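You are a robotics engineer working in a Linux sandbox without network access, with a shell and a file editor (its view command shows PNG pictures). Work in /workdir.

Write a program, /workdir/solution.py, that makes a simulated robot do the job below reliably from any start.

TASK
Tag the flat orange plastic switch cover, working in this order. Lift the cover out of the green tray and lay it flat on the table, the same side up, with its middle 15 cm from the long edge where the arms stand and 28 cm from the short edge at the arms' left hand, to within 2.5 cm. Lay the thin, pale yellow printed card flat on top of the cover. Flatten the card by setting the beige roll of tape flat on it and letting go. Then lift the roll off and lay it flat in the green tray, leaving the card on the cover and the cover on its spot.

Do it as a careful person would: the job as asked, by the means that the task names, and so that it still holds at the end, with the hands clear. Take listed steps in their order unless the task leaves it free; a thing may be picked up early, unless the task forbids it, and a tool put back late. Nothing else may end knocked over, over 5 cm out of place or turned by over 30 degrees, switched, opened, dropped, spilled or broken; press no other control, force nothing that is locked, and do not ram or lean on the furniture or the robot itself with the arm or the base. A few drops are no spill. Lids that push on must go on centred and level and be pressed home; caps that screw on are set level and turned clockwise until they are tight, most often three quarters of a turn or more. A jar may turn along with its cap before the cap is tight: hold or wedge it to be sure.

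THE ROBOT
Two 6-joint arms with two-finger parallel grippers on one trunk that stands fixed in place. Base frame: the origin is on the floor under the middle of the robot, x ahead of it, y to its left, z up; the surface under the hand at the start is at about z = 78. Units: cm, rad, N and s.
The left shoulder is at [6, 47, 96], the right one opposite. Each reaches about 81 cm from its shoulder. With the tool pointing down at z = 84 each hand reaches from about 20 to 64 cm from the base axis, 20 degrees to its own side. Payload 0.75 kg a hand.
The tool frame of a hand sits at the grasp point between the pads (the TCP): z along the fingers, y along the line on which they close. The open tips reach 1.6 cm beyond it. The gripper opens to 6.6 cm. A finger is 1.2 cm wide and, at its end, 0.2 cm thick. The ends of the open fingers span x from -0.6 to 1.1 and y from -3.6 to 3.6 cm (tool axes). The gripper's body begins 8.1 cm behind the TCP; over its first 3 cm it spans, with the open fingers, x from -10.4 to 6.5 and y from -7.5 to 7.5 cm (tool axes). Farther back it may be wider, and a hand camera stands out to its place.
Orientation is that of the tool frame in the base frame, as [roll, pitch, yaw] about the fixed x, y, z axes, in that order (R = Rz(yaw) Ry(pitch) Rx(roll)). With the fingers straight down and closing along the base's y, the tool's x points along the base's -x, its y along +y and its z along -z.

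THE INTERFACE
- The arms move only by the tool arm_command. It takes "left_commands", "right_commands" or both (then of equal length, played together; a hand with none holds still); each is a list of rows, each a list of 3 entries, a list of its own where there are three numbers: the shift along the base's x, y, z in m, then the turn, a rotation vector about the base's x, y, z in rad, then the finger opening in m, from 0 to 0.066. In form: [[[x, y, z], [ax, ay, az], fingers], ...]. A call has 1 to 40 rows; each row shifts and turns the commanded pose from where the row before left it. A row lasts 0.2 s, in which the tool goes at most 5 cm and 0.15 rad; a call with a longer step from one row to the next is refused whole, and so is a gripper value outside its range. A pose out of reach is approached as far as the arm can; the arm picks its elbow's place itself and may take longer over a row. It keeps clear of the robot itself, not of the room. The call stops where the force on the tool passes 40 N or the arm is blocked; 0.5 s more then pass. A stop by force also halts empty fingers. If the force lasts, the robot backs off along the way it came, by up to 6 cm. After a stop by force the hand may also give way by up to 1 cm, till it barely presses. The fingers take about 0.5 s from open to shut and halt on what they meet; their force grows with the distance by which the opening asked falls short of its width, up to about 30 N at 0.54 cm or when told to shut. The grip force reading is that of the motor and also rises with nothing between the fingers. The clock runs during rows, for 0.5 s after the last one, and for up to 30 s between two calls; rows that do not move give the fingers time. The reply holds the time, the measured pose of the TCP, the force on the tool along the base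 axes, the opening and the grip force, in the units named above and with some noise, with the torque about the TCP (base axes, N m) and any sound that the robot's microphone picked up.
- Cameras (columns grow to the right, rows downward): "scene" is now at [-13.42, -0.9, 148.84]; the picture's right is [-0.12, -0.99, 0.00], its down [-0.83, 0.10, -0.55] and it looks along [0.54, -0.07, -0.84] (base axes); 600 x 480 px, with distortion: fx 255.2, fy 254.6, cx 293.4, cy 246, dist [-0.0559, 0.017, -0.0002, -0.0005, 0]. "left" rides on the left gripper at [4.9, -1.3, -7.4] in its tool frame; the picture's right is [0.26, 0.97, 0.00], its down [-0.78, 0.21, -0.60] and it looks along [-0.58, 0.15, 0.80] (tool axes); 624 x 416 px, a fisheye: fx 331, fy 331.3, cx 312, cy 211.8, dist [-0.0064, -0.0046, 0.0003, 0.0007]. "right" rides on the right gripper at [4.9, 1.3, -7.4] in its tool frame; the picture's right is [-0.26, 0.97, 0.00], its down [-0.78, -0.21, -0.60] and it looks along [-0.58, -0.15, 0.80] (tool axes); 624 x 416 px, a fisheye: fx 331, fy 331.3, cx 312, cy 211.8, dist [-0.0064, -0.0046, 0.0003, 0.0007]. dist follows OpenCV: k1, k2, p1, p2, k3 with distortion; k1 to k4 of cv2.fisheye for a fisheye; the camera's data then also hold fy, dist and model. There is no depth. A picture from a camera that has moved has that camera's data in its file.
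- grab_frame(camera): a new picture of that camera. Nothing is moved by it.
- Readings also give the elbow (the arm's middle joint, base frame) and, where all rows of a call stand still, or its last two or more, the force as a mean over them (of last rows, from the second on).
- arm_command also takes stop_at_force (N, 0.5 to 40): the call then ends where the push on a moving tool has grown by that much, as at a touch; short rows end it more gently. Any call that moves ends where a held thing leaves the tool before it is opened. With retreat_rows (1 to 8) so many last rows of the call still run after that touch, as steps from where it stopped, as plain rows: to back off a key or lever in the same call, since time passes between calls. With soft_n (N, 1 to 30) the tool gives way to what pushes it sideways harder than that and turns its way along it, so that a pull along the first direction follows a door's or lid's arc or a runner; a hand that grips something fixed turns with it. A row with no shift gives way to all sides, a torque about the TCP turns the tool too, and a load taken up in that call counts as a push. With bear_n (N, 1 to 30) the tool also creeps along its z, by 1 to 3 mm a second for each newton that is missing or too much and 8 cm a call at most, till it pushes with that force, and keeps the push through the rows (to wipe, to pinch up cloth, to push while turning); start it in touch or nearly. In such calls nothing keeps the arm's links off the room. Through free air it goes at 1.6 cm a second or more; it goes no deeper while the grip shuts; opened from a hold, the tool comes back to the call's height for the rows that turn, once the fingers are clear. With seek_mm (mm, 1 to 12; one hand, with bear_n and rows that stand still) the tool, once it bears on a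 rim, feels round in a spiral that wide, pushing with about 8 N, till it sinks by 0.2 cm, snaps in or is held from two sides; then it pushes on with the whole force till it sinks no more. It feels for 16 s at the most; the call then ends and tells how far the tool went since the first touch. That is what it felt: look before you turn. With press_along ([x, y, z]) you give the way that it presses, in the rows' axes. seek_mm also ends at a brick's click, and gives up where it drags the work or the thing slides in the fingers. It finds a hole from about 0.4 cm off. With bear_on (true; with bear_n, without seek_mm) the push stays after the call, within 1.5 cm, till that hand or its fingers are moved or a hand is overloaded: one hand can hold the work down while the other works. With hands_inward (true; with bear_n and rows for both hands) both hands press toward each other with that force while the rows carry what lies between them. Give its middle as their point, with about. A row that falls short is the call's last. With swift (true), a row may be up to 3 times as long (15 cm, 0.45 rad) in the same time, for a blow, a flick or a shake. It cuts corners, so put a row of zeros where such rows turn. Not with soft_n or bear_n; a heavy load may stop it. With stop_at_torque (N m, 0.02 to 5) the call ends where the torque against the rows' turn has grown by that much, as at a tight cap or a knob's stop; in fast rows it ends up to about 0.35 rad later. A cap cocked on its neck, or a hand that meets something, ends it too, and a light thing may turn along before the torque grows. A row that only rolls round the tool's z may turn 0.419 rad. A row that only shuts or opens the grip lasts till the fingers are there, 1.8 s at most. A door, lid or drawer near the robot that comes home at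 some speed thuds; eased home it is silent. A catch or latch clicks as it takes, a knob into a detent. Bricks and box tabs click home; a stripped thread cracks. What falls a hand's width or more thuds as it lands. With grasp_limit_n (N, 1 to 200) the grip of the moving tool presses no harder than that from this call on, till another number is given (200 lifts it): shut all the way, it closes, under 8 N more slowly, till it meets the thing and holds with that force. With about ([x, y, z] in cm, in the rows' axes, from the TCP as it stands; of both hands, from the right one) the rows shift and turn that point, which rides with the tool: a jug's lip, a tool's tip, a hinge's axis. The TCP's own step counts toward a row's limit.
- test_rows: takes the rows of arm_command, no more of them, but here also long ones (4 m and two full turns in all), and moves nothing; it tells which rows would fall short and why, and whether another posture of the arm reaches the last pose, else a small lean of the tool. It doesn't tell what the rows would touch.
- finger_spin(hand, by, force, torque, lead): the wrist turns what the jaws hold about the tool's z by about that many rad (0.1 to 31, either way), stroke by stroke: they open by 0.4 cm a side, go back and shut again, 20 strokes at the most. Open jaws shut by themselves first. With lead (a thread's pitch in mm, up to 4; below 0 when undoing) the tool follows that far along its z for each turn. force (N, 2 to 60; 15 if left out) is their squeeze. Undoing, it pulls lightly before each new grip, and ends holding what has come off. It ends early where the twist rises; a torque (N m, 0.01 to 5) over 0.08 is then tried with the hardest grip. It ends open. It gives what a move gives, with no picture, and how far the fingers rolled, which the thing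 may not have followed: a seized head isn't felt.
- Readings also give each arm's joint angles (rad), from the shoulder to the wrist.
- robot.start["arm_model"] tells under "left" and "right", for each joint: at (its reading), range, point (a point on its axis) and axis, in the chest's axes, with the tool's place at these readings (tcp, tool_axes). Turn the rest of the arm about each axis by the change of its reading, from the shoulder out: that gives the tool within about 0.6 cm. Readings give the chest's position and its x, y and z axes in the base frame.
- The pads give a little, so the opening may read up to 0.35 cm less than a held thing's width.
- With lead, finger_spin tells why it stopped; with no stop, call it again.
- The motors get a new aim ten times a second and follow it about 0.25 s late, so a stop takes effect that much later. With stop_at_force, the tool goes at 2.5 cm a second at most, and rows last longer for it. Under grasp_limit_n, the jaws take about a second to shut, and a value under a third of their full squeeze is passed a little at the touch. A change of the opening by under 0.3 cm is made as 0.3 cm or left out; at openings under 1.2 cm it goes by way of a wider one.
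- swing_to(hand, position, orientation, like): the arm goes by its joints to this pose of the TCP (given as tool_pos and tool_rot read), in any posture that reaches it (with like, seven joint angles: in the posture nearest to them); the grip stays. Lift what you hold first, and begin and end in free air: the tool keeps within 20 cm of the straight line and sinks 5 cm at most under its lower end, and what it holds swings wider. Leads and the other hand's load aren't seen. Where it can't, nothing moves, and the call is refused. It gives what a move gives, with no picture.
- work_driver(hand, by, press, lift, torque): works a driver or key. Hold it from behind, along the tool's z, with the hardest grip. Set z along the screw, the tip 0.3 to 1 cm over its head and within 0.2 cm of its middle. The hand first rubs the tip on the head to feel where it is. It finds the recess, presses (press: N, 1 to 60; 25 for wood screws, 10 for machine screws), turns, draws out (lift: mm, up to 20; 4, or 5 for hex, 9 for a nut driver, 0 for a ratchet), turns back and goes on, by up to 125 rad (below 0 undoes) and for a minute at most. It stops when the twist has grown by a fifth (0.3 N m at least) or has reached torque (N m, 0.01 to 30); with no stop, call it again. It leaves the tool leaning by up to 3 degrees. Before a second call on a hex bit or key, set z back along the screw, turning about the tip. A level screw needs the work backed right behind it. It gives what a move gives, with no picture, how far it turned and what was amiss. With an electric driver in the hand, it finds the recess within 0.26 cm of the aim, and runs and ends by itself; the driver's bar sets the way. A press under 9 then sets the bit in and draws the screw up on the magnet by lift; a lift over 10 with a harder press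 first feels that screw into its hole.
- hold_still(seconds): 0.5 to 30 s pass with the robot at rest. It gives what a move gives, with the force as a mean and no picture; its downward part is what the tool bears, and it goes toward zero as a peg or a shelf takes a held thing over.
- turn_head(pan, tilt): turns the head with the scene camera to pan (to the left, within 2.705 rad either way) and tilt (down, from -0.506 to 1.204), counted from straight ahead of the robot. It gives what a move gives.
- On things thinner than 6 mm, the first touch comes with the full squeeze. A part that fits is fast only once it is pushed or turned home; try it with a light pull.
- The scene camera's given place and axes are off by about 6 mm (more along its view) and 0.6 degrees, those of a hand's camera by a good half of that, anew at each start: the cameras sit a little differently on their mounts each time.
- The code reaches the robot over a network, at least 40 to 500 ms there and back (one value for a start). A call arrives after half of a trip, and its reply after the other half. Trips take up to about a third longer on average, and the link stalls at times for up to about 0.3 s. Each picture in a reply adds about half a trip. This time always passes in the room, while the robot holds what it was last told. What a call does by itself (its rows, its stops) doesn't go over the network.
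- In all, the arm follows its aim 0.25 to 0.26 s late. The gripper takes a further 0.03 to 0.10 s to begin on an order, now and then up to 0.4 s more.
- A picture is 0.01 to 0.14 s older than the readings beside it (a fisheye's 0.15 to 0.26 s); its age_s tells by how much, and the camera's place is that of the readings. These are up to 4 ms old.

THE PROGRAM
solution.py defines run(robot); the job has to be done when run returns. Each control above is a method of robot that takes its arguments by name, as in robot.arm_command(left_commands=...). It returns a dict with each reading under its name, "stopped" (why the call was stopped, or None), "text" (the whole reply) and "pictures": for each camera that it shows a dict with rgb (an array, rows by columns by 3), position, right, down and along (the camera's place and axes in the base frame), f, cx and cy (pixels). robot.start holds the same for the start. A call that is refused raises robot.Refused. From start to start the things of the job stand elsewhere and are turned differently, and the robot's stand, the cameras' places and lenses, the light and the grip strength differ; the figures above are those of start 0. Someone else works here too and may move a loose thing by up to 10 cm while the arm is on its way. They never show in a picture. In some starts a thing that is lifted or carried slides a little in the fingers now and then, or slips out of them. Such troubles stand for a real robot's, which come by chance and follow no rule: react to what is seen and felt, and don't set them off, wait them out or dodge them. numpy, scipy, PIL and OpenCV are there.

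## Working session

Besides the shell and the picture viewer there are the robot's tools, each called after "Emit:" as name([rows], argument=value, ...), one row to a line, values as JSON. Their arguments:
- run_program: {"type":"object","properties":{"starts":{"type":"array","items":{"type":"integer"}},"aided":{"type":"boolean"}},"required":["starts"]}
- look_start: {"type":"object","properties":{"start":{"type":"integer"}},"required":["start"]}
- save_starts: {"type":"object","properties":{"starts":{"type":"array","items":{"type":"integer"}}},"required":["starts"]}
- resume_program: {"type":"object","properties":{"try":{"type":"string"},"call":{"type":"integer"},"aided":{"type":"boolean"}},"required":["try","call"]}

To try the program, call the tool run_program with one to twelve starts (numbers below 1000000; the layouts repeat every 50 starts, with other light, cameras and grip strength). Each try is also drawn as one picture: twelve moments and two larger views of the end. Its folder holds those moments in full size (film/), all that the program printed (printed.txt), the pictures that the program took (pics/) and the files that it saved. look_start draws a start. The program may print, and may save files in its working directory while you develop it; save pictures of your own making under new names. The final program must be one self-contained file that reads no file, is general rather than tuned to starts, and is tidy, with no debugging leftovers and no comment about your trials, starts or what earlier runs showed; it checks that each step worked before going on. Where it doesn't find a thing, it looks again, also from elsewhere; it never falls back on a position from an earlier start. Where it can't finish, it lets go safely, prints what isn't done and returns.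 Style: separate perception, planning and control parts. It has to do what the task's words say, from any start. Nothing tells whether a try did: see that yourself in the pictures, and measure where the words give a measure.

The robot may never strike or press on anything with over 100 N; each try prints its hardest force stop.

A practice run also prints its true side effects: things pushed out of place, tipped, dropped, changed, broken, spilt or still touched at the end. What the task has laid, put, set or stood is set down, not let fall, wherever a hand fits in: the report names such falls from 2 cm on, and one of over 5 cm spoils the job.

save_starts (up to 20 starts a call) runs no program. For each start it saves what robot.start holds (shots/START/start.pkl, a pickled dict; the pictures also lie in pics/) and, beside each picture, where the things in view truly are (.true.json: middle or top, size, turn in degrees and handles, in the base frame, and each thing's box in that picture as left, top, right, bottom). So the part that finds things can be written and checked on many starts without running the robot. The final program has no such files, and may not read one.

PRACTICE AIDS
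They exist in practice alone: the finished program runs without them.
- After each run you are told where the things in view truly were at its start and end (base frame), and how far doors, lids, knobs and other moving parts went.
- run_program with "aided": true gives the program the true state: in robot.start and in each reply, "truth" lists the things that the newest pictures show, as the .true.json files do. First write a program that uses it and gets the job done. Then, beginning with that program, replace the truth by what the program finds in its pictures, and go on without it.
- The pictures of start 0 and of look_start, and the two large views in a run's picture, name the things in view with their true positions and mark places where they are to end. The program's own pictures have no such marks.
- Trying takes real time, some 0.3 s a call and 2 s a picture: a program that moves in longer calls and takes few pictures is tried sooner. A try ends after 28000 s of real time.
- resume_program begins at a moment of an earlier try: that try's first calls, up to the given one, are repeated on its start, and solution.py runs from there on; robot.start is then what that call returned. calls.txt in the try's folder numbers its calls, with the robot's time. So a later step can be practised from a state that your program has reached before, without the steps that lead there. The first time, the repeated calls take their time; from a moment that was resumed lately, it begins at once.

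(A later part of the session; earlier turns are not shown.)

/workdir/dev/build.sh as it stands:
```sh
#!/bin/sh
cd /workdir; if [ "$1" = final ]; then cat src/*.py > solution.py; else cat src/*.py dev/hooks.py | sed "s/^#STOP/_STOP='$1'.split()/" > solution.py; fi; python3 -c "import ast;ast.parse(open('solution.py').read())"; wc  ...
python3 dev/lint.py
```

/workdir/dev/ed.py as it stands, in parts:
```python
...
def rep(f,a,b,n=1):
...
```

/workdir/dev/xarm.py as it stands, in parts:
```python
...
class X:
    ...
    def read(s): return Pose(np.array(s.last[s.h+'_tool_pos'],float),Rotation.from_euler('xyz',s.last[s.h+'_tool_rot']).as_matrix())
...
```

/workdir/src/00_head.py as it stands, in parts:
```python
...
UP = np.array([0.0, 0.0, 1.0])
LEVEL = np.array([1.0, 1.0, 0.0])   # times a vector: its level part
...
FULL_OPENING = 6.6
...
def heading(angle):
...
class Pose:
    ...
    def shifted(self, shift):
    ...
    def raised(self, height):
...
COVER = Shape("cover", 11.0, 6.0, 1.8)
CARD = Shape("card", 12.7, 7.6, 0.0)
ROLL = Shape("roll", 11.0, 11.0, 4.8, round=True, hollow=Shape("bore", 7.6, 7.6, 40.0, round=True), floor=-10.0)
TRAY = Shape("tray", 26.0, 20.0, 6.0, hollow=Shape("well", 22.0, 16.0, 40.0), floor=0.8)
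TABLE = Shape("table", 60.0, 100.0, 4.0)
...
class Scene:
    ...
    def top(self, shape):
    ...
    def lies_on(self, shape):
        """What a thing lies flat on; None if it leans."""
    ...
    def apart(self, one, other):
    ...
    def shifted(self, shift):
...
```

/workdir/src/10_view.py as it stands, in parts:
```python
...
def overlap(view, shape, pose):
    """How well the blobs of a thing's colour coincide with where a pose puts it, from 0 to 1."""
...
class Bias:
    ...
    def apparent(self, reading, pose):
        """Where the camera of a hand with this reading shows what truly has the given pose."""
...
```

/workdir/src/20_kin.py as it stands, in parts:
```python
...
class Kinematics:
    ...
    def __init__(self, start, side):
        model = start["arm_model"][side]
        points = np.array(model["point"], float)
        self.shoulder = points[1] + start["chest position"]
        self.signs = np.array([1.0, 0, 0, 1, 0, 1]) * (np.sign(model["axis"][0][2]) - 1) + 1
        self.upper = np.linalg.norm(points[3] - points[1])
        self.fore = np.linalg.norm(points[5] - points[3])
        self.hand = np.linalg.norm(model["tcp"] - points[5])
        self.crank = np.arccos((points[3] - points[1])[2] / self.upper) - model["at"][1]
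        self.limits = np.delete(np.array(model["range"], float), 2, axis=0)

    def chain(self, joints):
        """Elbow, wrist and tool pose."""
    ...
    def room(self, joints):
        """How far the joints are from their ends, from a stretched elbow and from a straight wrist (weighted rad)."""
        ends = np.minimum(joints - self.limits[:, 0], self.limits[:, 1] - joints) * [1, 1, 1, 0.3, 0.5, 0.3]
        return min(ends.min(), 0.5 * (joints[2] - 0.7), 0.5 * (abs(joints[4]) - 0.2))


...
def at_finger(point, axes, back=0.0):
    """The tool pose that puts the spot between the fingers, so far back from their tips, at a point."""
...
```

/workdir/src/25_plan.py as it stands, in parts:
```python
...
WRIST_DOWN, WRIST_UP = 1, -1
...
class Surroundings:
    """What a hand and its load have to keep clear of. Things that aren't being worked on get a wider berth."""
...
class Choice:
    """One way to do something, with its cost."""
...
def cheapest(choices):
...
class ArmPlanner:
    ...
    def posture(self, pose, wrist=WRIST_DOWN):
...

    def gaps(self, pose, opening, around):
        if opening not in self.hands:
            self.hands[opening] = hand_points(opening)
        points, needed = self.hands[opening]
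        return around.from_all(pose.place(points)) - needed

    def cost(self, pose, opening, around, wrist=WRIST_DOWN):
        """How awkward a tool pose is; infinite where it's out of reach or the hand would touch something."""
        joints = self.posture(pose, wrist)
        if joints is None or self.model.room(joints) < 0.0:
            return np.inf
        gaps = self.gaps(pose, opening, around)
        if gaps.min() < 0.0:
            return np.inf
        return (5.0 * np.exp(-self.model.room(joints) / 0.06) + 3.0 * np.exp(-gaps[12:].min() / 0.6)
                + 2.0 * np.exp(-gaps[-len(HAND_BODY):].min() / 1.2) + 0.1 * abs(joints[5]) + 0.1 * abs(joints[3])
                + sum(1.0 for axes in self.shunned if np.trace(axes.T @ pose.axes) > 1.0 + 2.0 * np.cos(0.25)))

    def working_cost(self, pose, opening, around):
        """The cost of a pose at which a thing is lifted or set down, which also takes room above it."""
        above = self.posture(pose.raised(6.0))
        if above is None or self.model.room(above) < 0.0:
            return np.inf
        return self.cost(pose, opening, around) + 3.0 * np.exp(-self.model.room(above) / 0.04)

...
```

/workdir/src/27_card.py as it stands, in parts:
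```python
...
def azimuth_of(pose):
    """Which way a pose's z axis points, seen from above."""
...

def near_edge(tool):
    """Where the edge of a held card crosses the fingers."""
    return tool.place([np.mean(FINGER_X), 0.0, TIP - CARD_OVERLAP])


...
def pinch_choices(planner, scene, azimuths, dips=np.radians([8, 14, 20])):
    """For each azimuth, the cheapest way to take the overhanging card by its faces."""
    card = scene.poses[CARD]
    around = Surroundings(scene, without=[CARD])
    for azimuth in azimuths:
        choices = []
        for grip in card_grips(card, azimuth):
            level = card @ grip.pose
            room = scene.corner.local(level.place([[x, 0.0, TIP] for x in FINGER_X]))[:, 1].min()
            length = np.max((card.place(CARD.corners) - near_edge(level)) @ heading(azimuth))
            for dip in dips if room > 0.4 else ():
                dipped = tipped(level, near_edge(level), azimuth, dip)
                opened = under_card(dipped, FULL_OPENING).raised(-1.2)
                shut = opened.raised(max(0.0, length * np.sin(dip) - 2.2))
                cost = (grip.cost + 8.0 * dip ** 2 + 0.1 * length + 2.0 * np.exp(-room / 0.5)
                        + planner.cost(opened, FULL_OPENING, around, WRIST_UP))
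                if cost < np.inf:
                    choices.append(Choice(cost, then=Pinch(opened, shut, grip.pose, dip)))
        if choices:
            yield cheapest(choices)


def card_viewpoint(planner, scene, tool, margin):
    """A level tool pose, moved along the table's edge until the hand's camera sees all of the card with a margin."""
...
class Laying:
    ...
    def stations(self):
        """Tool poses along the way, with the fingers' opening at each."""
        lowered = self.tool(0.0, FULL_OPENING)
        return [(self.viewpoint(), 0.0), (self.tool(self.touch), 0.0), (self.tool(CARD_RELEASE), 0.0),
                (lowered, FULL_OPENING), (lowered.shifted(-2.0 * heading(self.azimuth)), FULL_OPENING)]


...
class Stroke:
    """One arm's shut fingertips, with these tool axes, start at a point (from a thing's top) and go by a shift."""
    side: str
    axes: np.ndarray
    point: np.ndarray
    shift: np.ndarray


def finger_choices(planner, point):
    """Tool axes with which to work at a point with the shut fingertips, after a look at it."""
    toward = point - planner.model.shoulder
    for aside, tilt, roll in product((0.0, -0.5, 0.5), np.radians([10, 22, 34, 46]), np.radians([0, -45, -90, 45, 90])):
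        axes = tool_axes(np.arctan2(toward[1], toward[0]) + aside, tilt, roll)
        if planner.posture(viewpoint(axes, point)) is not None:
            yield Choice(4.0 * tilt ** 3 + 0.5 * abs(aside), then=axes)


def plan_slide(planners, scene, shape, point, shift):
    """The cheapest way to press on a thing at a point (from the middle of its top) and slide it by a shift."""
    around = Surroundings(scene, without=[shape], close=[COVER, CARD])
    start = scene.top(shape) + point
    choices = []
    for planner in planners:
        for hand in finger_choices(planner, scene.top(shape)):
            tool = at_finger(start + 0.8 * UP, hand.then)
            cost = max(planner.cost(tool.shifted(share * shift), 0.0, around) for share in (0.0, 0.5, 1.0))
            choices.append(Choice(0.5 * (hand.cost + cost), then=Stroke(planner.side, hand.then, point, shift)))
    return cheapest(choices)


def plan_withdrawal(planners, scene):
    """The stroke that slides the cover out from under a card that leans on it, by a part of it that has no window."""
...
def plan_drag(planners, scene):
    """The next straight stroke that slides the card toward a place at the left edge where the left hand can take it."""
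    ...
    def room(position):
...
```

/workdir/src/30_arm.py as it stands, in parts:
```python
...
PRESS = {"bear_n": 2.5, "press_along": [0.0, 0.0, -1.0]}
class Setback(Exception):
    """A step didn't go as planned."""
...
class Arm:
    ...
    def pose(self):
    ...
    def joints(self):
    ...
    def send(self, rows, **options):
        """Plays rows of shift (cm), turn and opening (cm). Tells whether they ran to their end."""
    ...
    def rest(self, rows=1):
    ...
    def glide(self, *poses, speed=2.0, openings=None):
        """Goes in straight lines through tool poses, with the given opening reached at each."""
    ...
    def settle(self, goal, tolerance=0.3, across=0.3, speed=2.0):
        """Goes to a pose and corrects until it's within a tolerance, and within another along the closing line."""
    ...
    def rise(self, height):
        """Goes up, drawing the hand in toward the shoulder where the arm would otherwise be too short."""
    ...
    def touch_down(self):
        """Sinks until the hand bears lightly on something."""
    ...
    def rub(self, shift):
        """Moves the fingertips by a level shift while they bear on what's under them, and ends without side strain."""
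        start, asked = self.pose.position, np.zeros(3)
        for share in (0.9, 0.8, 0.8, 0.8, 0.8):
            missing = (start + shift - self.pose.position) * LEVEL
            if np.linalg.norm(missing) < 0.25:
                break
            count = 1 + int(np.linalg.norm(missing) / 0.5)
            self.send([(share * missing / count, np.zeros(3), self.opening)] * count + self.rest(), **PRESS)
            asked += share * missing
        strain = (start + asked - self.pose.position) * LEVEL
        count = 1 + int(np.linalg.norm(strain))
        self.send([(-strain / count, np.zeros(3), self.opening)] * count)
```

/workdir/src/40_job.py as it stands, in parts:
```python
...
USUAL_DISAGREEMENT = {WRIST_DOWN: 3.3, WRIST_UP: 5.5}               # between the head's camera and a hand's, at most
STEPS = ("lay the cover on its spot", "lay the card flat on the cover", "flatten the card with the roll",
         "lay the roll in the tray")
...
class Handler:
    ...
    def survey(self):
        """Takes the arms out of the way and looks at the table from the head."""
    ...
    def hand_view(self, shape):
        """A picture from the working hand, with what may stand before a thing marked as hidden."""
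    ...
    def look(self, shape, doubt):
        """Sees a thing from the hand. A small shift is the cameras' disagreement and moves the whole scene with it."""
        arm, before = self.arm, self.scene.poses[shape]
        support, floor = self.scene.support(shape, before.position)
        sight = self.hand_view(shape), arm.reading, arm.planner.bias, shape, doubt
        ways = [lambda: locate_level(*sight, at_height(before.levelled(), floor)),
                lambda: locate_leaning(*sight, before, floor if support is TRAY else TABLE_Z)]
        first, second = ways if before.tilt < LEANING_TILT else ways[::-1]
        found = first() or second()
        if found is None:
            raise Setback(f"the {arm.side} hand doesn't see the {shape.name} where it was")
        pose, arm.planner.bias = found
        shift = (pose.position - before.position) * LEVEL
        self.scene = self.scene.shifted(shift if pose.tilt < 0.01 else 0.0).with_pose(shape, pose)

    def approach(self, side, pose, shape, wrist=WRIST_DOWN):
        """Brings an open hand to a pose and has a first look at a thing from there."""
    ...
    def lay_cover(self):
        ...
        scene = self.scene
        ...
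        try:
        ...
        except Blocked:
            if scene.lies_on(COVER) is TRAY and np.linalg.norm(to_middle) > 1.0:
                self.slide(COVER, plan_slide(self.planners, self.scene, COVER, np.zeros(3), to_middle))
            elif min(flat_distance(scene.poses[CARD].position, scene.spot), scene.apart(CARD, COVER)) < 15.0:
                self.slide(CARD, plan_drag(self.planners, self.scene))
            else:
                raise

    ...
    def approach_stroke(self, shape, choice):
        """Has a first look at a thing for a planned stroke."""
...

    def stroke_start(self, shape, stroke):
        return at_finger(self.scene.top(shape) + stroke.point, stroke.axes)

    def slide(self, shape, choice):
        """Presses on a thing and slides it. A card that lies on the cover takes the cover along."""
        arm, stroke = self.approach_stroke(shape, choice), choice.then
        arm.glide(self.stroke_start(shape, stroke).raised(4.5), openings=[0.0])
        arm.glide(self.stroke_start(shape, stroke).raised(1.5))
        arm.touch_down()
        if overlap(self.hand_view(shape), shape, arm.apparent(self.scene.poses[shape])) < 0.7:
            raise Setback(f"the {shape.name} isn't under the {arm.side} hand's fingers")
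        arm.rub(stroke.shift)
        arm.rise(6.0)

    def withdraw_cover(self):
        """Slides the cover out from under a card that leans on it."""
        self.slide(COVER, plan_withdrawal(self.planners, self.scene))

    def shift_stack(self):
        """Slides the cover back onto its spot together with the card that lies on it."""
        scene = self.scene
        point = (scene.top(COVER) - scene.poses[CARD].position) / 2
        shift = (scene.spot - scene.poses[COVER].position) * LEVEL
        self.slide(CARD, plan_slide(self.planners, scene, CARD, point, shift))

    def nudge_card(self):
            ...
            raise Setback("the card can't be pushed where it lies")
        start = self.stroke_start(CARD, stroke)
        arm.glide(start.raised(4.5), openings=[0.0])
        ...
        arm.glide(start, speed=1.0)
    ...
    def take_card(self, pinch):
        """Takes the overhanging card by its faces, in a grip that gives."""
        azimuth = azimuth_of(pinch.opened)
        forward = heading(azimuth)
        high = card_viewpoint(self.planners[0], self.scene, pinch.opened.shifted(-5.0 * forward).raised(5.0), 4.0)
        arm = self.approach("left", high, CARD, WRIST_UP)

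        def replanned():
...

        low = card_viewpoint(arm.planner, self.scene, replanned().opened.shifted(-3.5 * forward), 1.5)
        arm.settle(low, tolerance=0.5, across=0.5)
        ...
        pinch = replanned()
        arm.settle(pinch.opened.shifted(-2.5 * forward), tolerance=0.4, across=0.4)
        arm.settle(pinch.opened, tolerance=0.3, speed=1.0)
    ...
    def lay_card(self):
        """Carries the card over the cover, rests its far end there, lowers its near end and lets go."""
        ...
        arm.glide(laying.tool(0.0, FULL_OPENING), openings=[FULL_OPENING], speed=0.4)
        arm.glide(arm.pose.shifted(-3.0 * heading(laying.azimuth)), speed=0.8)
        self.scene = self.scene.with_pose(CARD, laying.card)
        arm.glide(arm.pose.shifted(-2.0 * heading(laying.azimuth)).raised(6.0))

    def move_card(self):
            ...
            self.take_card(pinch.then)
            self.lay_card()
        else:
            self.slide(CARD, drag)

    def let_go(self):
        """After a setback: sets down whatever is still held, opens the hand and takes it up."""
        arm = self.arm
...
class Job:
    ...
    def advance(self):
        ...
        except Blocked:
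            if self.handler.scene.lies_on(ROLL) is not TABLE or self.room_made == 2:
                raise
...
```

```bash
cd /workdir && cat dev/ed.py && python3 - <<'E'
exec(open('dev/ed.py').read())
rep('20','''        self.limits = np.delete(np.array(model["range"], float), 2, axis=0)
''','''        self.limits = np.delete(np.array(model["range"], float), 2, axis=0)
        self.limits[2, 1] = 2.66        # an elbow that is folded farther brings the arm against the robot's body
''')
rep('20','''        return min(ends.min(), 0.5 * (joints[2] - 0.7), 0.5 * (abs(joints[4]) - 0.2))''',
'''        return min(ends.min(), max(0.5 * (joints[2] - 0.7), 0.05 * (joints[2] - 0.45)), 0.5 * (abs(joints[4]) - 0.2))''')
rep('25','''                + sum(1.0 for axes in self.shunned if np.trace(axes.T @ pose.axes) > 1.0 + 2.0 * np.cos(0.25)))''',
'''                + sum(np.trace(axes.T @ pose.axes) > 1.0 + 2.0 * np.cos(0.25) for axes in self.shunned) ** 2)''')
rep('25','''        if above is None or self.model.room(above) < 0.0:''','''        if above is None or self.model.room(above) < 0.013:''')
rep('27','''                        + planner.cost(opened, FULL_OPENING, around, WRIST_UP))
                if cost < np.inf:''','''                        + planner.cost(opened, FULL_OPENING, around, WRIST_UP))
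                if cost < np.inf and planner.posture(backed_off(opened, 6.5, 5.0), WRIST_UP) is not None:''')
rep('27','''def near_edge(tool):''','''def backed_off(tool, distance, height=0.0):
    """A nearly level tool pose, drawn back from where it points and raised."""
    return tool.shifted(-distance * heading(azimuth_of(tool))).raised(height)


def near_edge(tool):''')
rep('27','''(lowered, FULL_OPENING), (lowered.shifted(-2.0 * heading(self.azimuth)), FULL_OPENING)]''','''(lowered, FULL_OPENING), (backed_off(lowered, 2.0), FULL_OPENING)]''')
rep('27','''    """Tool axes with which to work at a point with the shut fingertips, after a look at it."""''',
'''    """Tool axes with which to work at a point with the shut fingertips, which lose their hold if they lean more."""''')
rep('27','np.radians([10, 22, 34, 46])','np.radians([10, 22, 32, 39])')
rep('27','''def plan_slide(planners, scene, shape, point, shift):
    """The cheapest way to press on a thing at a point (from the middle of its top) and slide it by a shift."""
    around = Surroundings(scene, without=[shape], close=[COVER, CARD])
    start = scene.top(shape) + point
    choices = []
    for planner in planners:
        for hand in finger_choices(planner, scene.top(shape)):
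            tool = at_finger(start + 0.8 * UP, hand.then)
            cost = max(planner.cost(tool.shifted(share * shift), 0.0, around) for share in (0.0, 0.5, 1.0))
            choices.append(Choice(0.5 * (hand.cost + cost), then=Stroke(planner.side, hand.then, point, shift)))
    return cheapest(choices)
''','''def slide_cost(planner, scene, shape, stroke):
    around = Surroundings(scene, without=[shape], close=[COVER, CARD])
    tool = stroke.start(scene, shape).raised(0.8)
    return max(planner.cost(tool.shifted(share * stroke.shift), 0.0, around) for share in (0.0, 0.5, 1.0))


def plan_slide(planners, scene, shape, point, shift):
    """The cheapest way to press on a thing at a point (from the middle of its top) and slide it by a shift."""
    choices = []
    for planner in planners:
        for hand in finger_choices(planner, scene.top(shape)):
            stroke = Stroke(planner.side, hand.then, point, shift)
            choices.append(Choice(0.5 * (hand.cost + slide_cost(planner, scene, shape, stroke)), then=stroke))
    return cheapest(choices)


def plan_centring(planners, scene):
    """The stroke that slides the cover to the middle of the tray."""
    shift = (scene.poses[TRAY].position - scene.poses[COVER].position) * LEVEL
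    return plan_slide(planners, scene, COVER, np.zeros(3), shift)


def plan_stack_shift(planners, scene):
    """The stroke that slides the cover back onto its spot together with the card that lies on it."""
    point = (scene.top(COVER) - scene.poses[CARD].position) / 2
    return plan_slide(planners, scene, CARD, point, (scene.spot - scene.poses[COVER].position) * LEVEL)
''')
rep('27','''    shift: np.ndarray

''','''    shift: np.ndarray

    def start(self, scene, shape):
        return at_finger(scene.top(shape) + self.point, self.axes)

''')
rep('30','''            self.send([(share * missing / count, np.zeros(3), self.opening)] * count + self.rest(), **PRESS)
''','''            if not self.send([(share * missing / count, np.zeros(3), self.opening)] * count + self.rest(), **PRESS):
                raise Setback(f"the {self.side} arm was stopped: {self.reply['stopped']}")
''')
rep('40','''        scene = self.scene
        to_middle = (scene.poses[TRAY].position - scene.poses[COVER].position) * LEVEL
        try:''','''        scene = self.scene
        try:''')
rep('40','''            if scene.lies_on(COVER) is TRAY and np.linalg.norm(to_middle) > 1.0:
                self.slide(COVER, plan_slide(self.planners, self.scene, COVER, np.zeros(3), to_middle))
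''','''            if scene.lies_on(COVER) is TRAY and scene.apart(COVER, TRAY) > 1.0:
                self.slide(COVER, plan_centring)
''')
rep('40','''                self.slide(CARD, plan_drag(self.planners, self.scene))''','''                self.slide(CARD, plan_drag)''')
rep('40','''    def stroke_start(self, shape, stroke):
        return at_finger(self.scene.top(shape) + stroke.point, stroke.axes)

    def slide(self, shape, choice):
        """Presses on a thing and slides it. A card that lies on the cover takes the cover along."""
        arm, stroke = self.approach_stroke(shape, choice), choice.then
        arm.glide(self.stroke_start(shape, stroke).raised(4.5), openings=[0.0])
        arm.glide(self.stroke_start(shape, stroke).raised(1.5))
        arm.touch_down()
        if overlap(self.hand_view(shape), shape, arm.apparent(self.scene.poses[shape])) < 0.7:
            raise Setback(f"the {shape.name} isn't under the {arm.side} hand's fingers")
        arm.rub(stroke.shift)
        arm.rise(6.0)

    def withdraw_cover(self):
        """Slides the cover out from under a card that leans on it."""
        self.slide(COVER, plan_withdrawal(self.planners, self.scene))

    def shift_stack(self):
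        """Slides the cover back onto its spot together with the card that lies on it."""
        scene = self.scene
        point = (scene.top(COVER) - scene.poses[CARD].position) / 2
        shift = (scene.spot - scene.poses[COVER].position) * LEVEL
        self.slide(CARD, plan_slide(self.planners, scene, CARD, point, shift))
''','''    def check_under_fingers(self, shape, pose):
        if overlap(self.hand_view(shape), shape, self.arm.apparent(pose)) < 0.7:
            raise Setback(f"the {shape.name} isn't where it should be under the {self.arm.side} hand's fingers")

    def slide(self, shape, plan):
        """Presses on a thing and slides it as a plan (a function of the planners and the scene) has it."""
        for _ in range(2):      # the hand's look may show that the stroke won't do
            choice = plan(self.planners, self.scene)
            arm, stroke = self.approach_stroke(shape, choice), choice.then
            if slide_cost(arm.planner, self.scene, shape, stroke) < np.inf:
                break
        arm.glide(stroke.start(self.scene, shape).raised(4.5), openings=[0.0])
        arm.glide(stroke.start(self.scene, shape).raised(1.5))
        arm.touch_down()
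        self.check_under_fingers(shape, self.scene.poses[shape])
        arm.rub(stroke.shift)
        self.check_under_fingers(shape, self.scene.poses[shape].shifted(stroke.shift))
        arm.rise(6.0)

    def withdraw_cover(self):
        self.slide(COVER, plan_withdrawal)

    def shift_stack(self):
        self.slide(CARD, plan_stack_shift)
''')
rep('40','start = self.stroke_start(CARD, stroke)','start = stroke.start(self.scene, CARD)')
rep('40','''        azimuth = azimuth_of(pinch.opened)
        forward = heading(azimuth)
        high = card_viewpoint(self.planners[0], self.scene, pinch.opened.shifted(-5.0 * forward).raised(5.0), 4.0)
''','''        azimuth = azimuth_of(pinch.opened)
        high = card_viewpoint(self.planners[0], self.scene, backed_off(pinch.opened, 5.0, 5.0), 4.0)
''')
rep('40','replanned().opened.shifted(-3.5 * forward), 1.5)','backed_off(replanned().opened, 3.5), 1.5)')
rep('40','arm.settle(pinch.opened.shifted(-2.5 * forward), tolerance','arm.settle(backed_off(pinch.opened, 2.5), tolerance')
rep('40','arm.glide(arm.pose.shifted(-3.0 * heading(laying.azimuth)), speed=0.8)','arm.glide(backed_off(arm.pose, 3.0), speed=0.8)')
rep('40','arm.glide(arm.pose.shifted(-2.0 * heading(laying.azimuth)).raised(6.0))','arm.glide(backed_off(arm.pose, 2.0, 6.0))')
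rep('40','''            self.lay_card()
        else:
            self.slide(CARD, drag)
''','''            self.lay_card()
            return
        if drag.cost == np.inf:     # the head may overrate a far card's distance, so the hand's look has to decide
            self.scene = self.scene.shifted(-HEAD_RANGE_ERROR * self.scene.corner.axes[:, 0])
        self.slide(CARD, plan_drag)
''')
rep('40','''STEPS = (''','''HEAD_RANGE_ERROR = 2.5                              # at the table's far side
STEPS = (''')
rep('40','''            if self.handler.scene.lies_on(ROLL) is not TABLE or self.room_made == 2:''','''            if self.room_made == 2 or self.handler.survey().lies_on(ROLL) is not TABLE:''')
E
dev/build.sh; sed -n '/def card_viewpoint/,/return aside/p' src/27_card.py
```

```text
import sys
def rep(f,a,b,n=1):
    p='/workdir/src/'+[x for x in __import__('os').listdir('/workdir/src') if x.startswith(f)][0]; s=open(p).read()
    assert s.count(a)==n,(f,s.count(a),a[:80]); open(p,'w').write(s.replace(a,b))
2135 solution.py
def card_viewpoint(planner, scene, tool, margin):
    """A level tool pose, moved along the table's edge until the hand's camera sees all of the card with a margin."""
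    corners = scene.poses[CARD].place(CARD.corners)
    for step in range(9):
        aside = tool.shifted(-step * scene.corner.axes[:, 0])
        if planner.posture(aside, WRIST_UP) is None:
            return tool.shifted(-max(step - 1, 0) * scene.corner.axes[:, 0])
        if aside.local(corners)[:, 0].max() < CAMERA_X - margin:
            break
    return aside
```

```bash
cd /workdir && python3 - <<'E'
exec(open('dev/ed.py').read())
rep('20','''        self.limits[2, 1] = 2.66        # an elbow that is folded farther brings the arm against the robot's body
''','')
rep('20','''        """How far the joints are from their ends, from a stretched elbow and from a straight wrist (weighted rad)."""
        ends = np.minimum(joints - self.limits[:, 0], self.limits[:, 1] - joints) * [1, 1, 1, 0.3, 0.5, 0.3]
        return min(ends.min(), max(0.5 * (joints[2] - 0.7), 0.05 * (joints[2] - 0.45)), 0.5 * (abs(joints[4]) - 0.2))''',
'''        """How far the joints are from their ends and from awkward postures (weighted rad)."""
        ends = np.minimum(joints - self.limits[:, 0], self.limits[:, 1] - joints) * [1, 1, 1, 0.3, 0.5, 0.3]
        stretched_elbow = max(0.5 * (joints[2] - 0.7), 0.05 * (joints[2] - 0.45))
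        folded_elbow = 2.62 - joints[2]         # beyond this the arm meets the robot's body
        straight_wrist = 0.5 * (abs(joints[4]) - 0.2)
        return min(ends.min(), stretched_elbow, folded_elbow, straight_wrist)''')
rep('25','''    def gaps(self, pose, opening, around):''','''    def room(self, pose, wrist=WRIST_DOWN):
        joints = self.posture(pose, wrist)
        return -np.inf if joints is None else self.model.room(joints)

    def gaps(self, pose, opening, around):''')
rep('25','''        above = self.posture(pose.raised(6.0))
        if above is None or self.model.room(above) < 0.013:
            return np.inf
        return self.cost(pose, opening, around) + 3.0 * np.exp(-self.model.room(above) / 0.04)''',
'''        above = self.room(pose.raised(6.0))
        return np.inf if above < 0.013 else self.cost(pose, opening, around) + 3.0 * np.exp(-above / 0.04)''')
rep('27','''planner.posture(backed_off(opened, 6.5, 5.0), WRIST_UP) is not None:''','''planner.room(backed_off(opened, 6.5, 5.0), WRIST_UP) > 0.0:''')
rep('27','''        if planner.posture(aside, WRIST_UP) is None:
            return tool''','''        if planner.room(aside, WRIST_UP) < 0.0:
            return tool''')
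E
dev/build.sh; (time timeout 570 python3 dev/sim.py '[0]' 0 '[k for k in range(30) if k!=19]') 2>&1 | cut -c1-170
```

```text
2139 solution.py
0/0 [50. -8.] c:r10 dl4 lay(az-15 dip27-38 off0.8 r8 b0.2 y22 c5) r:l42 r:r10 6s
1/0 [44. -8.] c:r0 dl4 lay(az-7 dip22-38 off0.0 r12 b0.3 y39 c5) r:r10 r:r10 10s
2/0 [45. -3.] c:r10 dl4 lay(az-22 dip22-38 off0.0 r12 b0.2 y-40 c5) r:l20 r:r10 7s
3/0 [45. -4.] c:r10 dl3 lay(az-22 dip22-38 off0.0 r13 b0.8 y-25 c5) r:l20 r:r10 6s
4/0 [ 44. -10.] c:r0 dl4 lay(az-22 dip22-38 off0.2 r13 b1.3 y-12 c5) r:r20 r:r10 9s
5/0 [46. -4.] c:r20 dl5 lay(az-7 dip22-32 off0.8 r12 b0.7 y-8 c5) r:l20 r:r10 5s
6/0 [45. -3.] c:r10 dl6 lay(az0 dip22-32 off1.4 r13 b0.0 y-13 c5) r:l20 r:r10 7s
7/0 [45. -3.] c:r10 dl4 lay(az-15 dip27-38 off0.0 r11 b2.1 y15 c5) r:l20 r:r10 6s
8/0 [51.  2.] c:r28 dl15 lay(az7 dip22-32 off0.0 r13 b0.8 y-23 c4) r:l20 r:r28 6s
9/0 [45. -4.] c:r10 dl8 lay(az7 dip27-38 off0.0 r8 b0.0 y36 c5) r:l20 r:r10 10s
10/0 [50.  2.] c:r28 dl5 lay(az-7 dip27-38 off0.0 r8 b1.3 y34 c5) r:l20 r:r28 7s
11/0 [45. -2.] c:r20 dl7 lay(az0 dip22-38 off0.0 r12 b0.4 y-43 c5) r:l20 r:r10 4s
12/0 [46. -4.] c:r10 dl4 lay(az0 dip27-38 off0.0 r8 b0.4 y51 c5) r:l20 r:r10 5s
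13/0 [50. -9.] c:r20 dl9 lay(az-15 dip27-32 off1.6 r10 b0.2 y6 c7) r:r20 r:r10 9s
14/0 [45. -6.] c:r10 dl4 lay(az-7 dip22-32 off1.0 r14 b0.2 y6 c5) r:l28 r:r10 7s
15/0 [45. -6.] c:r10 dl6 lay(az-15 dip22-38 off1.2 r13 b0.0 y-3 c5) r:r20 r:r10 7s
16/0 [49. -3.] c:r20 dl7 lay(az0 dip27-38 off0.0 r8 b0.0 y30 c5) r:l28 r:r10 8s
17/0 [51.  1.] c:r28 dl7 lay(az-7 dip22-32 off0.2 r12 b0.6 y-46 c5) r:l20 r:r28 3s
18/0 [50. -4.] c:r20 dl3 lay(az0 dip27-38 off0.4 r8 b0.3 y21 c5) r:l35 r:r10 4s
20/0 [46. -2.] c:r20 dl5 lay(az7 dip27-38 off0.0 r9 b2.2 y26 c5) r:l20 r:r10 10s
21/0 [46. -4.] c:r10 dl3 lay(az0 dip22-32 off1.4 r13 b0.0 y-9 c5) r:l28 r:r10 6s
22/0 [49.  3.] c:r28 dl11 lay(az7 dip22-32 off0.0 r13 b0.5 y-32 c4) r:l10 r:r28 7s
23/0 [50.  2.] c:r28 dl9 lay(az7 dip22-32 off0.0 r13 b0.4 y-36 c5) r:l20 r:r20 8s
24/0 [44. -3.] c:r10 dl15 lay(az7 dip27-38 off1.4 r8 b0.1 y15 c6) r:r20 r:r10 10s
25/0 [50. 11.] c:r28 c:l10 dl10 lay(az7 dip27-38 off0.0 r9 b2.3 y15 c5) r:l10 r:l10 r:r10 13s
26/0 [44. -3.] c:r10 dl5 lay(az-15 dip22-38 off0.0 r13 b1.9 y21 c5) r:l20 r:r10 7s
27/0 [51. -3.] c:r20 dl9 lay(az0 dip22-32 off0.4 r13 b0.6 y-20 c5) r:r28 r:r10 8s
28/0 [44. -3.] c:r10 dl8 lay(az7 dip27-38 off0.0 r8 b0.3 y31 c5) r:l20 r:r10 7s
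29/0 [45. -1.] c:r20 dl4 lay(az-15 dip27-38 off1.4 r11 b0.0 y-3 c5) r:l10 r:r10 11s

real	1m50.925s
user	3m31.231s
sys	0m0.184s
```

Emit:
resume_program(try="029_start68", call=36, aided=true)

```text
start 68: the program ran to its end; ended at 374 s after 138 calls; force stops 0; side effects: none; picture: runs/031_start68/film.png
truly, at the start (base frame, cm): blank switch cover middle [55.5, -30.0, 79.7], turned 0.0 degrees; moulder table top [55.0, -25.0, 78.0], turned 0.0 degrees; head route card middle [70.1, 19.7, 78.0], turned 30.0 degrees; tape roll middle [54.4, 18.2, 80.4], turned 53.0 degrees; moulder good tray top [55.5, -30.0, 78.8], turned 0.0 degrees; measuring jug middle [58.5, -55.0, 85.2], turned 90.0 degrees
truly, at the end (base frame, cm): blank switch cover middle [49.8, -2.0, 78.9], turned 59.0 degrees; moulder table top [55.0, -25.0, 78.0], turned 0.0 degrees; head route card middle [49.9, -2.5, 79.8], turned 74.0 degrees; tape roll middle [56.4, -30.2, 81.2], turned 112.0 degrees; moulder good tray top [55.5, -30.0, 78.8], turned 0.0 degrees; measuring jug middle [58.5, -55.0, 85.2], turned 90.0 degrees; moulder good tray middle [55.5, -30.0, 81.0], turned 0.0 degrees
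Setback: the card isn't where it should be under the left hand's finge | Done.
```

Emit:
resume_program(try="029_start63", call=30, aided=true)

```text
start 63: the program ran to its end; ended at 227 s after 102 calls; force stops 0; side effects: none; picture: runs/032_start63/film.png
truly, at the start (base frame, cm): blank switch cover middle [54.3, -35.0, 79.7], turned 0.0 degrees; moulder table top [55.0, -30.0, 78.0], turned 0.0 degrees; head route card middle [61.9, 9.6, 78.0], turned -171.0 degrees; tape roll middle [44.6, 3.4, 80.4], turned -179.0 degrees; moulder good tray top [54.3, -35.0, 78.8], turned 0.0 degrees; moulder good tray middle [54.3, -35.0, 81.0], turned 0.0 degrees; measuring jug middle [57.3, -60.0, 85.2], turned 90.0 degrees
truly, at the end (base frame, cm): blank switch cover middle [49.4, -7.6, 78.9], turned 45.0 degrees; moulder table top [55.0, -30.0, 78.0], turned 0.0 degrees; head route card middle [48.5, -8.4, 79.8], turned -140.0 degrees; tape roll middle [55.0, -34.9, 81.2], turned 176.0 degrees; moulder good tray top [54.3, -35.0, 78.8], turned 0.0 degrees; measuring jug middle [57.3, -60.0, 85.2], turned 90.0 degrees; moulder good tray middle [54.3, -35.0, 81.0], turned 0.0 degrees
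Done.
```

```bash
cd /workdir && grep -v "^  \[\|pic .* left $" runs/031_start68/dbg.txt | cut -c1-200 | head -60; python3 dev/t24.py '/workdir/runs/03[12]*'; grep -h overlap runs/032_start63/dbg.txt
```

```text
   pic 4 scene coverT[49.7, -2.0, 78.9]y61t0z[78.0, 79.8] cardT[76.2, 15.2, 78.0]y30t0z[78.0, 78.0] rollT[54.4, 18.2, 80.4]y53t0z[78.0, 82.8]
   pic 6 scene coverT[49.7, -2.0, 78.9]y61t0z[78.0, 79.8] cardT[76.2, 15.2, 78.0]y30t0z[78.0, 78.0] rollT[54.4, 18.2, 80.4]y53t0z[78.0, 82.8]
SURVEY corner [35.77 26.15 78.  ]y0 tray[ 21.29 -56.42   0.  ]y-0 cover[ 15.44 -27.78   0.  ]y61 card[ 42.9  -10.25   0.  ]y29 roll[20.31 -7.1   0.  ]y1
STEP move_card
PINCH None
DRAG inf None
DRAG inf None
   pic 8 scene coverT[49.7, -2.0, 78.9]y61t0z[78.0, 79.8] cardT[76.2, 15.2, 78.0]y30t0z[78.0, 78.0] rollT[54.4, 18.2, 80.4]y53t0z[78.0, 82.8]
SURVEY corner [36.03 26.15 78.  ]y0 tray[ 21.15 -56.37   0.  ]y0 cover[ 15.24 -27.75   0.  ]y61 card[ 42.65 -10.15   0.  ]y30 roll[20.1  -7.04  0.  ]y1
LEG roll left tilt10lo [56.18 19.24 78.  ]y-44 -> [43.08 19.2  78.  ]y-45
LEG roll left tilt10lo [56.18 19.24 78.  ]y-44 -> [43.08 19.2  78.  ]y-45
   pic 11 left coverT[49.7, -2.0, 78.9]y61t0z[78.0, 79.8] cardT[76.2, 15.2, 78.0]y30t0z[78.0, 78.0] rollT[54.4, 18.2, 80.4]y53t0z[78.0, 82.8]
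  locate roll exp [56.18 19.24 78.  ]y-44 -> [54.38 18.23 78.  ]y-44 lean[ 2.3 -0.4  0. ] rise-0.11 vis0.84 m1.00 odd0.5
   pic 12 scene coverT[49.7, -2.0, 78.9]y61t0z[78.0, 79.8] cardT[76.2, 15.2, 78.0]y30t0z[78.0, 78.0] rollT[54.4, 18.2, 80.4]y53t0z[78.0, 82.8]
  inspect roll rel [-0.08 -0.04  0.  ][-0. -0.  0.] vis0.82 m1.00 odd0.1
   pic 16 left coverT[49.7, -2.0, 78.9]y61t0z[78.0, 79.8] cardT[76.2, 15.2, 78.0]y30t0z[78.0, 78.0] rollT[54.4, 18.2, 80.4]y53t0z[78.0, 82.8]
  locate roll exp [54.38 18.23 78.  ]y-44 -> [54.26 18.36 78.  ]y-44 lean[ 2.3 -0.6  0. ] rise-0.22 vis0.71 m0.99 odd0.6
   pic 20 left coverT[49.7, -2.0, 78.9]y61t0z[78.0, 79.8] cardT[76.2, 15.2, 78.0]y30t0z[78.0, 78.0] rollT[53.7, 18.4, 83.4]y60t1z[80.8, 86.0]
  inspect roll rel [-0.47 -0.25  0.12][0.7 0.6 0. ] vis0.47 m0.97 odd0.1
   pic 22 left coverT[49.7, -2.0, 78.9]y61t0z[78.0, 79.8] cardT[76.2, 15.2, 78.0]y30t0z[78.0, 78.0] rollT[43.4, 18.4, 85.2]y59t1z[82.7, 87.7]
  inspect roll rel [-0.03  0.03 -0.07][ 1.6 -0.8 -0. ] vis0.49 m0.82 odd0.3
   pic 24 left coverT[49.7, -2.0, 78.9]y61t0z[78.0, 79.8] cardT[76.2, 15.2, 78.0]y30t0z[78.0, 78.0] rollT[41.4, 18.2, 84.5]y59t1z[81.9, 87.0]
  inspect roll rel [-0.14 -0.07  0.01][-0.1  0.3  0. ] vis0.48 m0.80 odd0.0
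   pic 25 scene coverT[49.7, -2.0, 78.9]y61t0z[78.0, 79.8] cardT[76.2, 15.2, 78.0]y30t0z[78.0, 78.0] rollT[41.4, 18.2, 84.5]y59t1z[81.9, 87.0]
  inspect roll rel None nofit
   pic 33 scene coverT[49.7, -2.0, 78.9]y61t0z[78.0, 79.8] cardT[76.2, 15.2, 78.0]y30t0z[78.0, 78.0] rollT[41.3, 17.9, 80.4]y59t0z[78.0, 82.8]
SURVEY corner [35.87 25.93 78.  ]y1 tray[ 21.07 -56.24   0.  ]y-0 cover[ 15.27 -27.6    0.  ]y60 card[ 42.76 -10.11   0.  ]y29 roll[ 6.96 -7.15  0.  ]y-6
STEP move_card
PINCH None
DRAG inf None
DRAG 13.3 (array([-8.85,  7.49,  0.  ]), np.float64(39.0))
   pic 36 left coverT[49.7, -2.0, 78.9]y61t0z[78.0, 79.8] cardT[76.2, 15.2, 78.0]y30t0z[78.0, 78.0] rollT[41.3, 17.9, 80.4]y59t0z[78.0, 82.8]
  locate card exp [76.24 16.26 78.  ]y30 -> [76.1  15.65 78.  ]y30 lean[ 2.3 -0.4 -1.1] rise-0.33 vis0.80 m0.99 odd0.8
   pic 37 scene coverT[49.7, -2.0, 78.9]y61t0z[78.0, 79.8] cardT[76.2, 15.2, 78.0]y30t0z[78.0, 78.0] rollT[41.3, 17.9, 80.4]y59t0z[78.0, 82.8]
  inspect card rel [-0.15 -0.24  0.  ][-0.  -0.   0.7] vis0.50 m1.00 odd0.0
   pic 42 left coverT[49.7, -2.0, 78.9]y61t0z[78.0, 79.8] cardT[76.4, 15.0, 78.0]y30t0z[78.0, 78.1] rollT[41.3, 17.9, 80.4]y59t0z[78.0, 82.8]
  overlap 0.88
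   pic 47 left coverT[49.7, -2.0, 78.9]y61t0z[78.0, 79.8] cardT[67.9, 22.1, 78.0]y30t0z[78.0, 78.1] rollT[41.3, 17.9, 80.4]y59t0z[78.0, 82.8]
  overlap 0.57
Setback: the card isn't where it should be under the left hand's fingers
   pic 51 scene coverT[49.7, -2.0, 78.9]y61t0z[78.0, 79.8] cardT[67.6, 22.2, 78.0]y30t0z[78.0, 78.0] rollT[41.3, 17.9, 80.4]y59t0z[78.0, 82.8]
SURVEY corner [36.13 26.15 78.  ]y0 tray[ 21.05 -56.37   0.  ]y-0 cover[ 15.13 -27.76   0.  ]y61 card[33.5  -2.99  0.  ]y29 roll[ 6.72 -7.35  0.  ]y-5
STEP move_card
PINCH az-42 dip14 grip[4.47 3.81 0.  ] cost10.1
DRAG 9.5 (array([-3.5 ,  0.49,  0.  ]), np.float64(32.0))
   pic 56 left coverT[49.7, -2.0, 78.9]y61t0z[78.0, 79.8] cardT[67.6, 22.2, 78.0]y30t0z[78.0, 78.0] rollT[41.3, 17.9, 80.4]y59t0z[78.0, 82.8]
  locate card exp [69.65 23.38 78.  ]y29 -> [67.68 23.19 78.  ]y29 lean[ 1.7  0.4 -2.9] rise-0.54 vis0.89 m0.99 odd0.7
   pic 57 scene coverT[49.7, -2.0, 78.9]y61t0z[78.0, 79.8] cardT[67.6, 22.2, 78.0]y30t0z[78.0, 78.0] rollT[41.3, 17.9, 80.4]y59t0z[78.0, 82.8]
  inspect card rel [0.04 0.01 0.  ][-0. -0. -0.] vis1.00 m1.00 odd0.1
   pic 59 left coverT[49.7, -2.0, 78.9]y61t0z[78.0, 79.8] cardT[67.6, 22.2, 78.0]y30t0z[78.0, 78.0] rollT[41.3, 17.9, 80.4]y59t0z[78.0, 82.8]
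  locate card exp [67.68 23.19 78.  ]y29 -> [67.63 23.37 78.  ]y29 lean[ 1.5  0.3 -3. ] rise-0.59 vis0.82 m0.97 odd0.1
LAY az7 dip27-32 r7.4 card[51.05 -1.56 79.8 ]y79 cover[51.45 -1.51 78.  ]y61 cost5.2
   pic 67 scene coverT[49.7, -2.0, 78.9]y61t0z[78.0, 79.8] cardT[48.7, -8.4, 89.9]y78t29z[87.4, 92.4] rollT[41.3, 17.9, 80.4]y59t0z[78.0, 82.8]
  inspect card rel None nofit
   pic 68 left coverT[49.7, -2.0, 78.9]y61t0z[78.0, 79.8] cardT[48.7, -8.4, 89.9]y78t29z[87.4, 92.4] rollT[41.3, 17.9, 80.4]y59t0z[78.0, 82.8]
  locate cover exp [51.45 -1.51 78.  ]y61 -> [49.64 -1.19 78.  ]y61 lean[ 0.8 -1.6 -1.1] rise0.50 vis0.85 m1.00 odd0.6
LAY az7 dip27-38 r7.4 card[49.24 -1.25 79.8 ]y79 cover[49.64 -1.19 78.  ]y61 cost4.7
   pic 78 scene coverT[49.8, -2.0, 78.9]y59t0z[78.0, 79.8] cardT[49.9, -2.4, 79.8]y74t0z[79.8, 79.9] rollT[41.3, 17.9, 80.4]y59t0z[78.0, 82.8]
SURVEY corner [36.13 26.03 78.  ]y1 tray[ 20.93 -56.29   0.  ]y-0 cover[ 15.91 -27.43   0.  ]y60 card[ 15.61 -28.01   1.8 ]y77 roll[ 6.73 -7.23  0.  ]y-5
STEP flatten_card
/032_start63 tilt39 xdip1 ydip39 q3 1.16-0.68 q5 0.38-0.67 z79.36 want[10.52  9.38] err[-0.02 -0.28]
/031_start68 tilt41 xdip41 ydip-2 q3 0.74-1.55 q5 0.58-0.13 z80.06 want[-8.85  7.49] err[ 0.05 -0.29]
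2
  overlap 0.94
  overlap 0.8
```

```bash
cd /workdir && python3 - <<'E'
exec(open('dev/ed.py').read())
rep('40','''    def check_under_fingers(self, shape, pose):
        if overlap(self.hand_view(shape), shape, self.arm.apparent(pose)) < 0.7:
            raise Setback(f"the {shape.name} isn't where it should be under the {self.arm.side} hand's fingers")

''','')
rep('40','''        self.check_under_fingers(shape, self.scene.poses[shape])
        arm.rub(stroke.shift)
        self.check_under_fingers(shape, self.scene.poses[shape].shifted(stroke.shift))
        arm.rise(6.0)
''','''        pose = self.scene.poses[shape]
        if overlap(self.hand_view(shape), shape, arm.apparent(pose)) < 0.7:
            raise Setback(f"the {shape.name} isn't under the {arm.side} hand's fingers")
        arm.rub(stroke.shift)
        view = self.hand_view(shape)
        stayed, followed = (overlap(view, shape, arm.apparent(pose.shifted(shift))) for shift in (0.0, stroke.shift))
        if stayed > followed + 0.15:
            raise Setback(f"the {shape.name} hasn't followed the {arm.side} hand's fingers")
        arm.rise(6.0)
''')
E
dev/build.sh
```

```text
2140 solution.py
```

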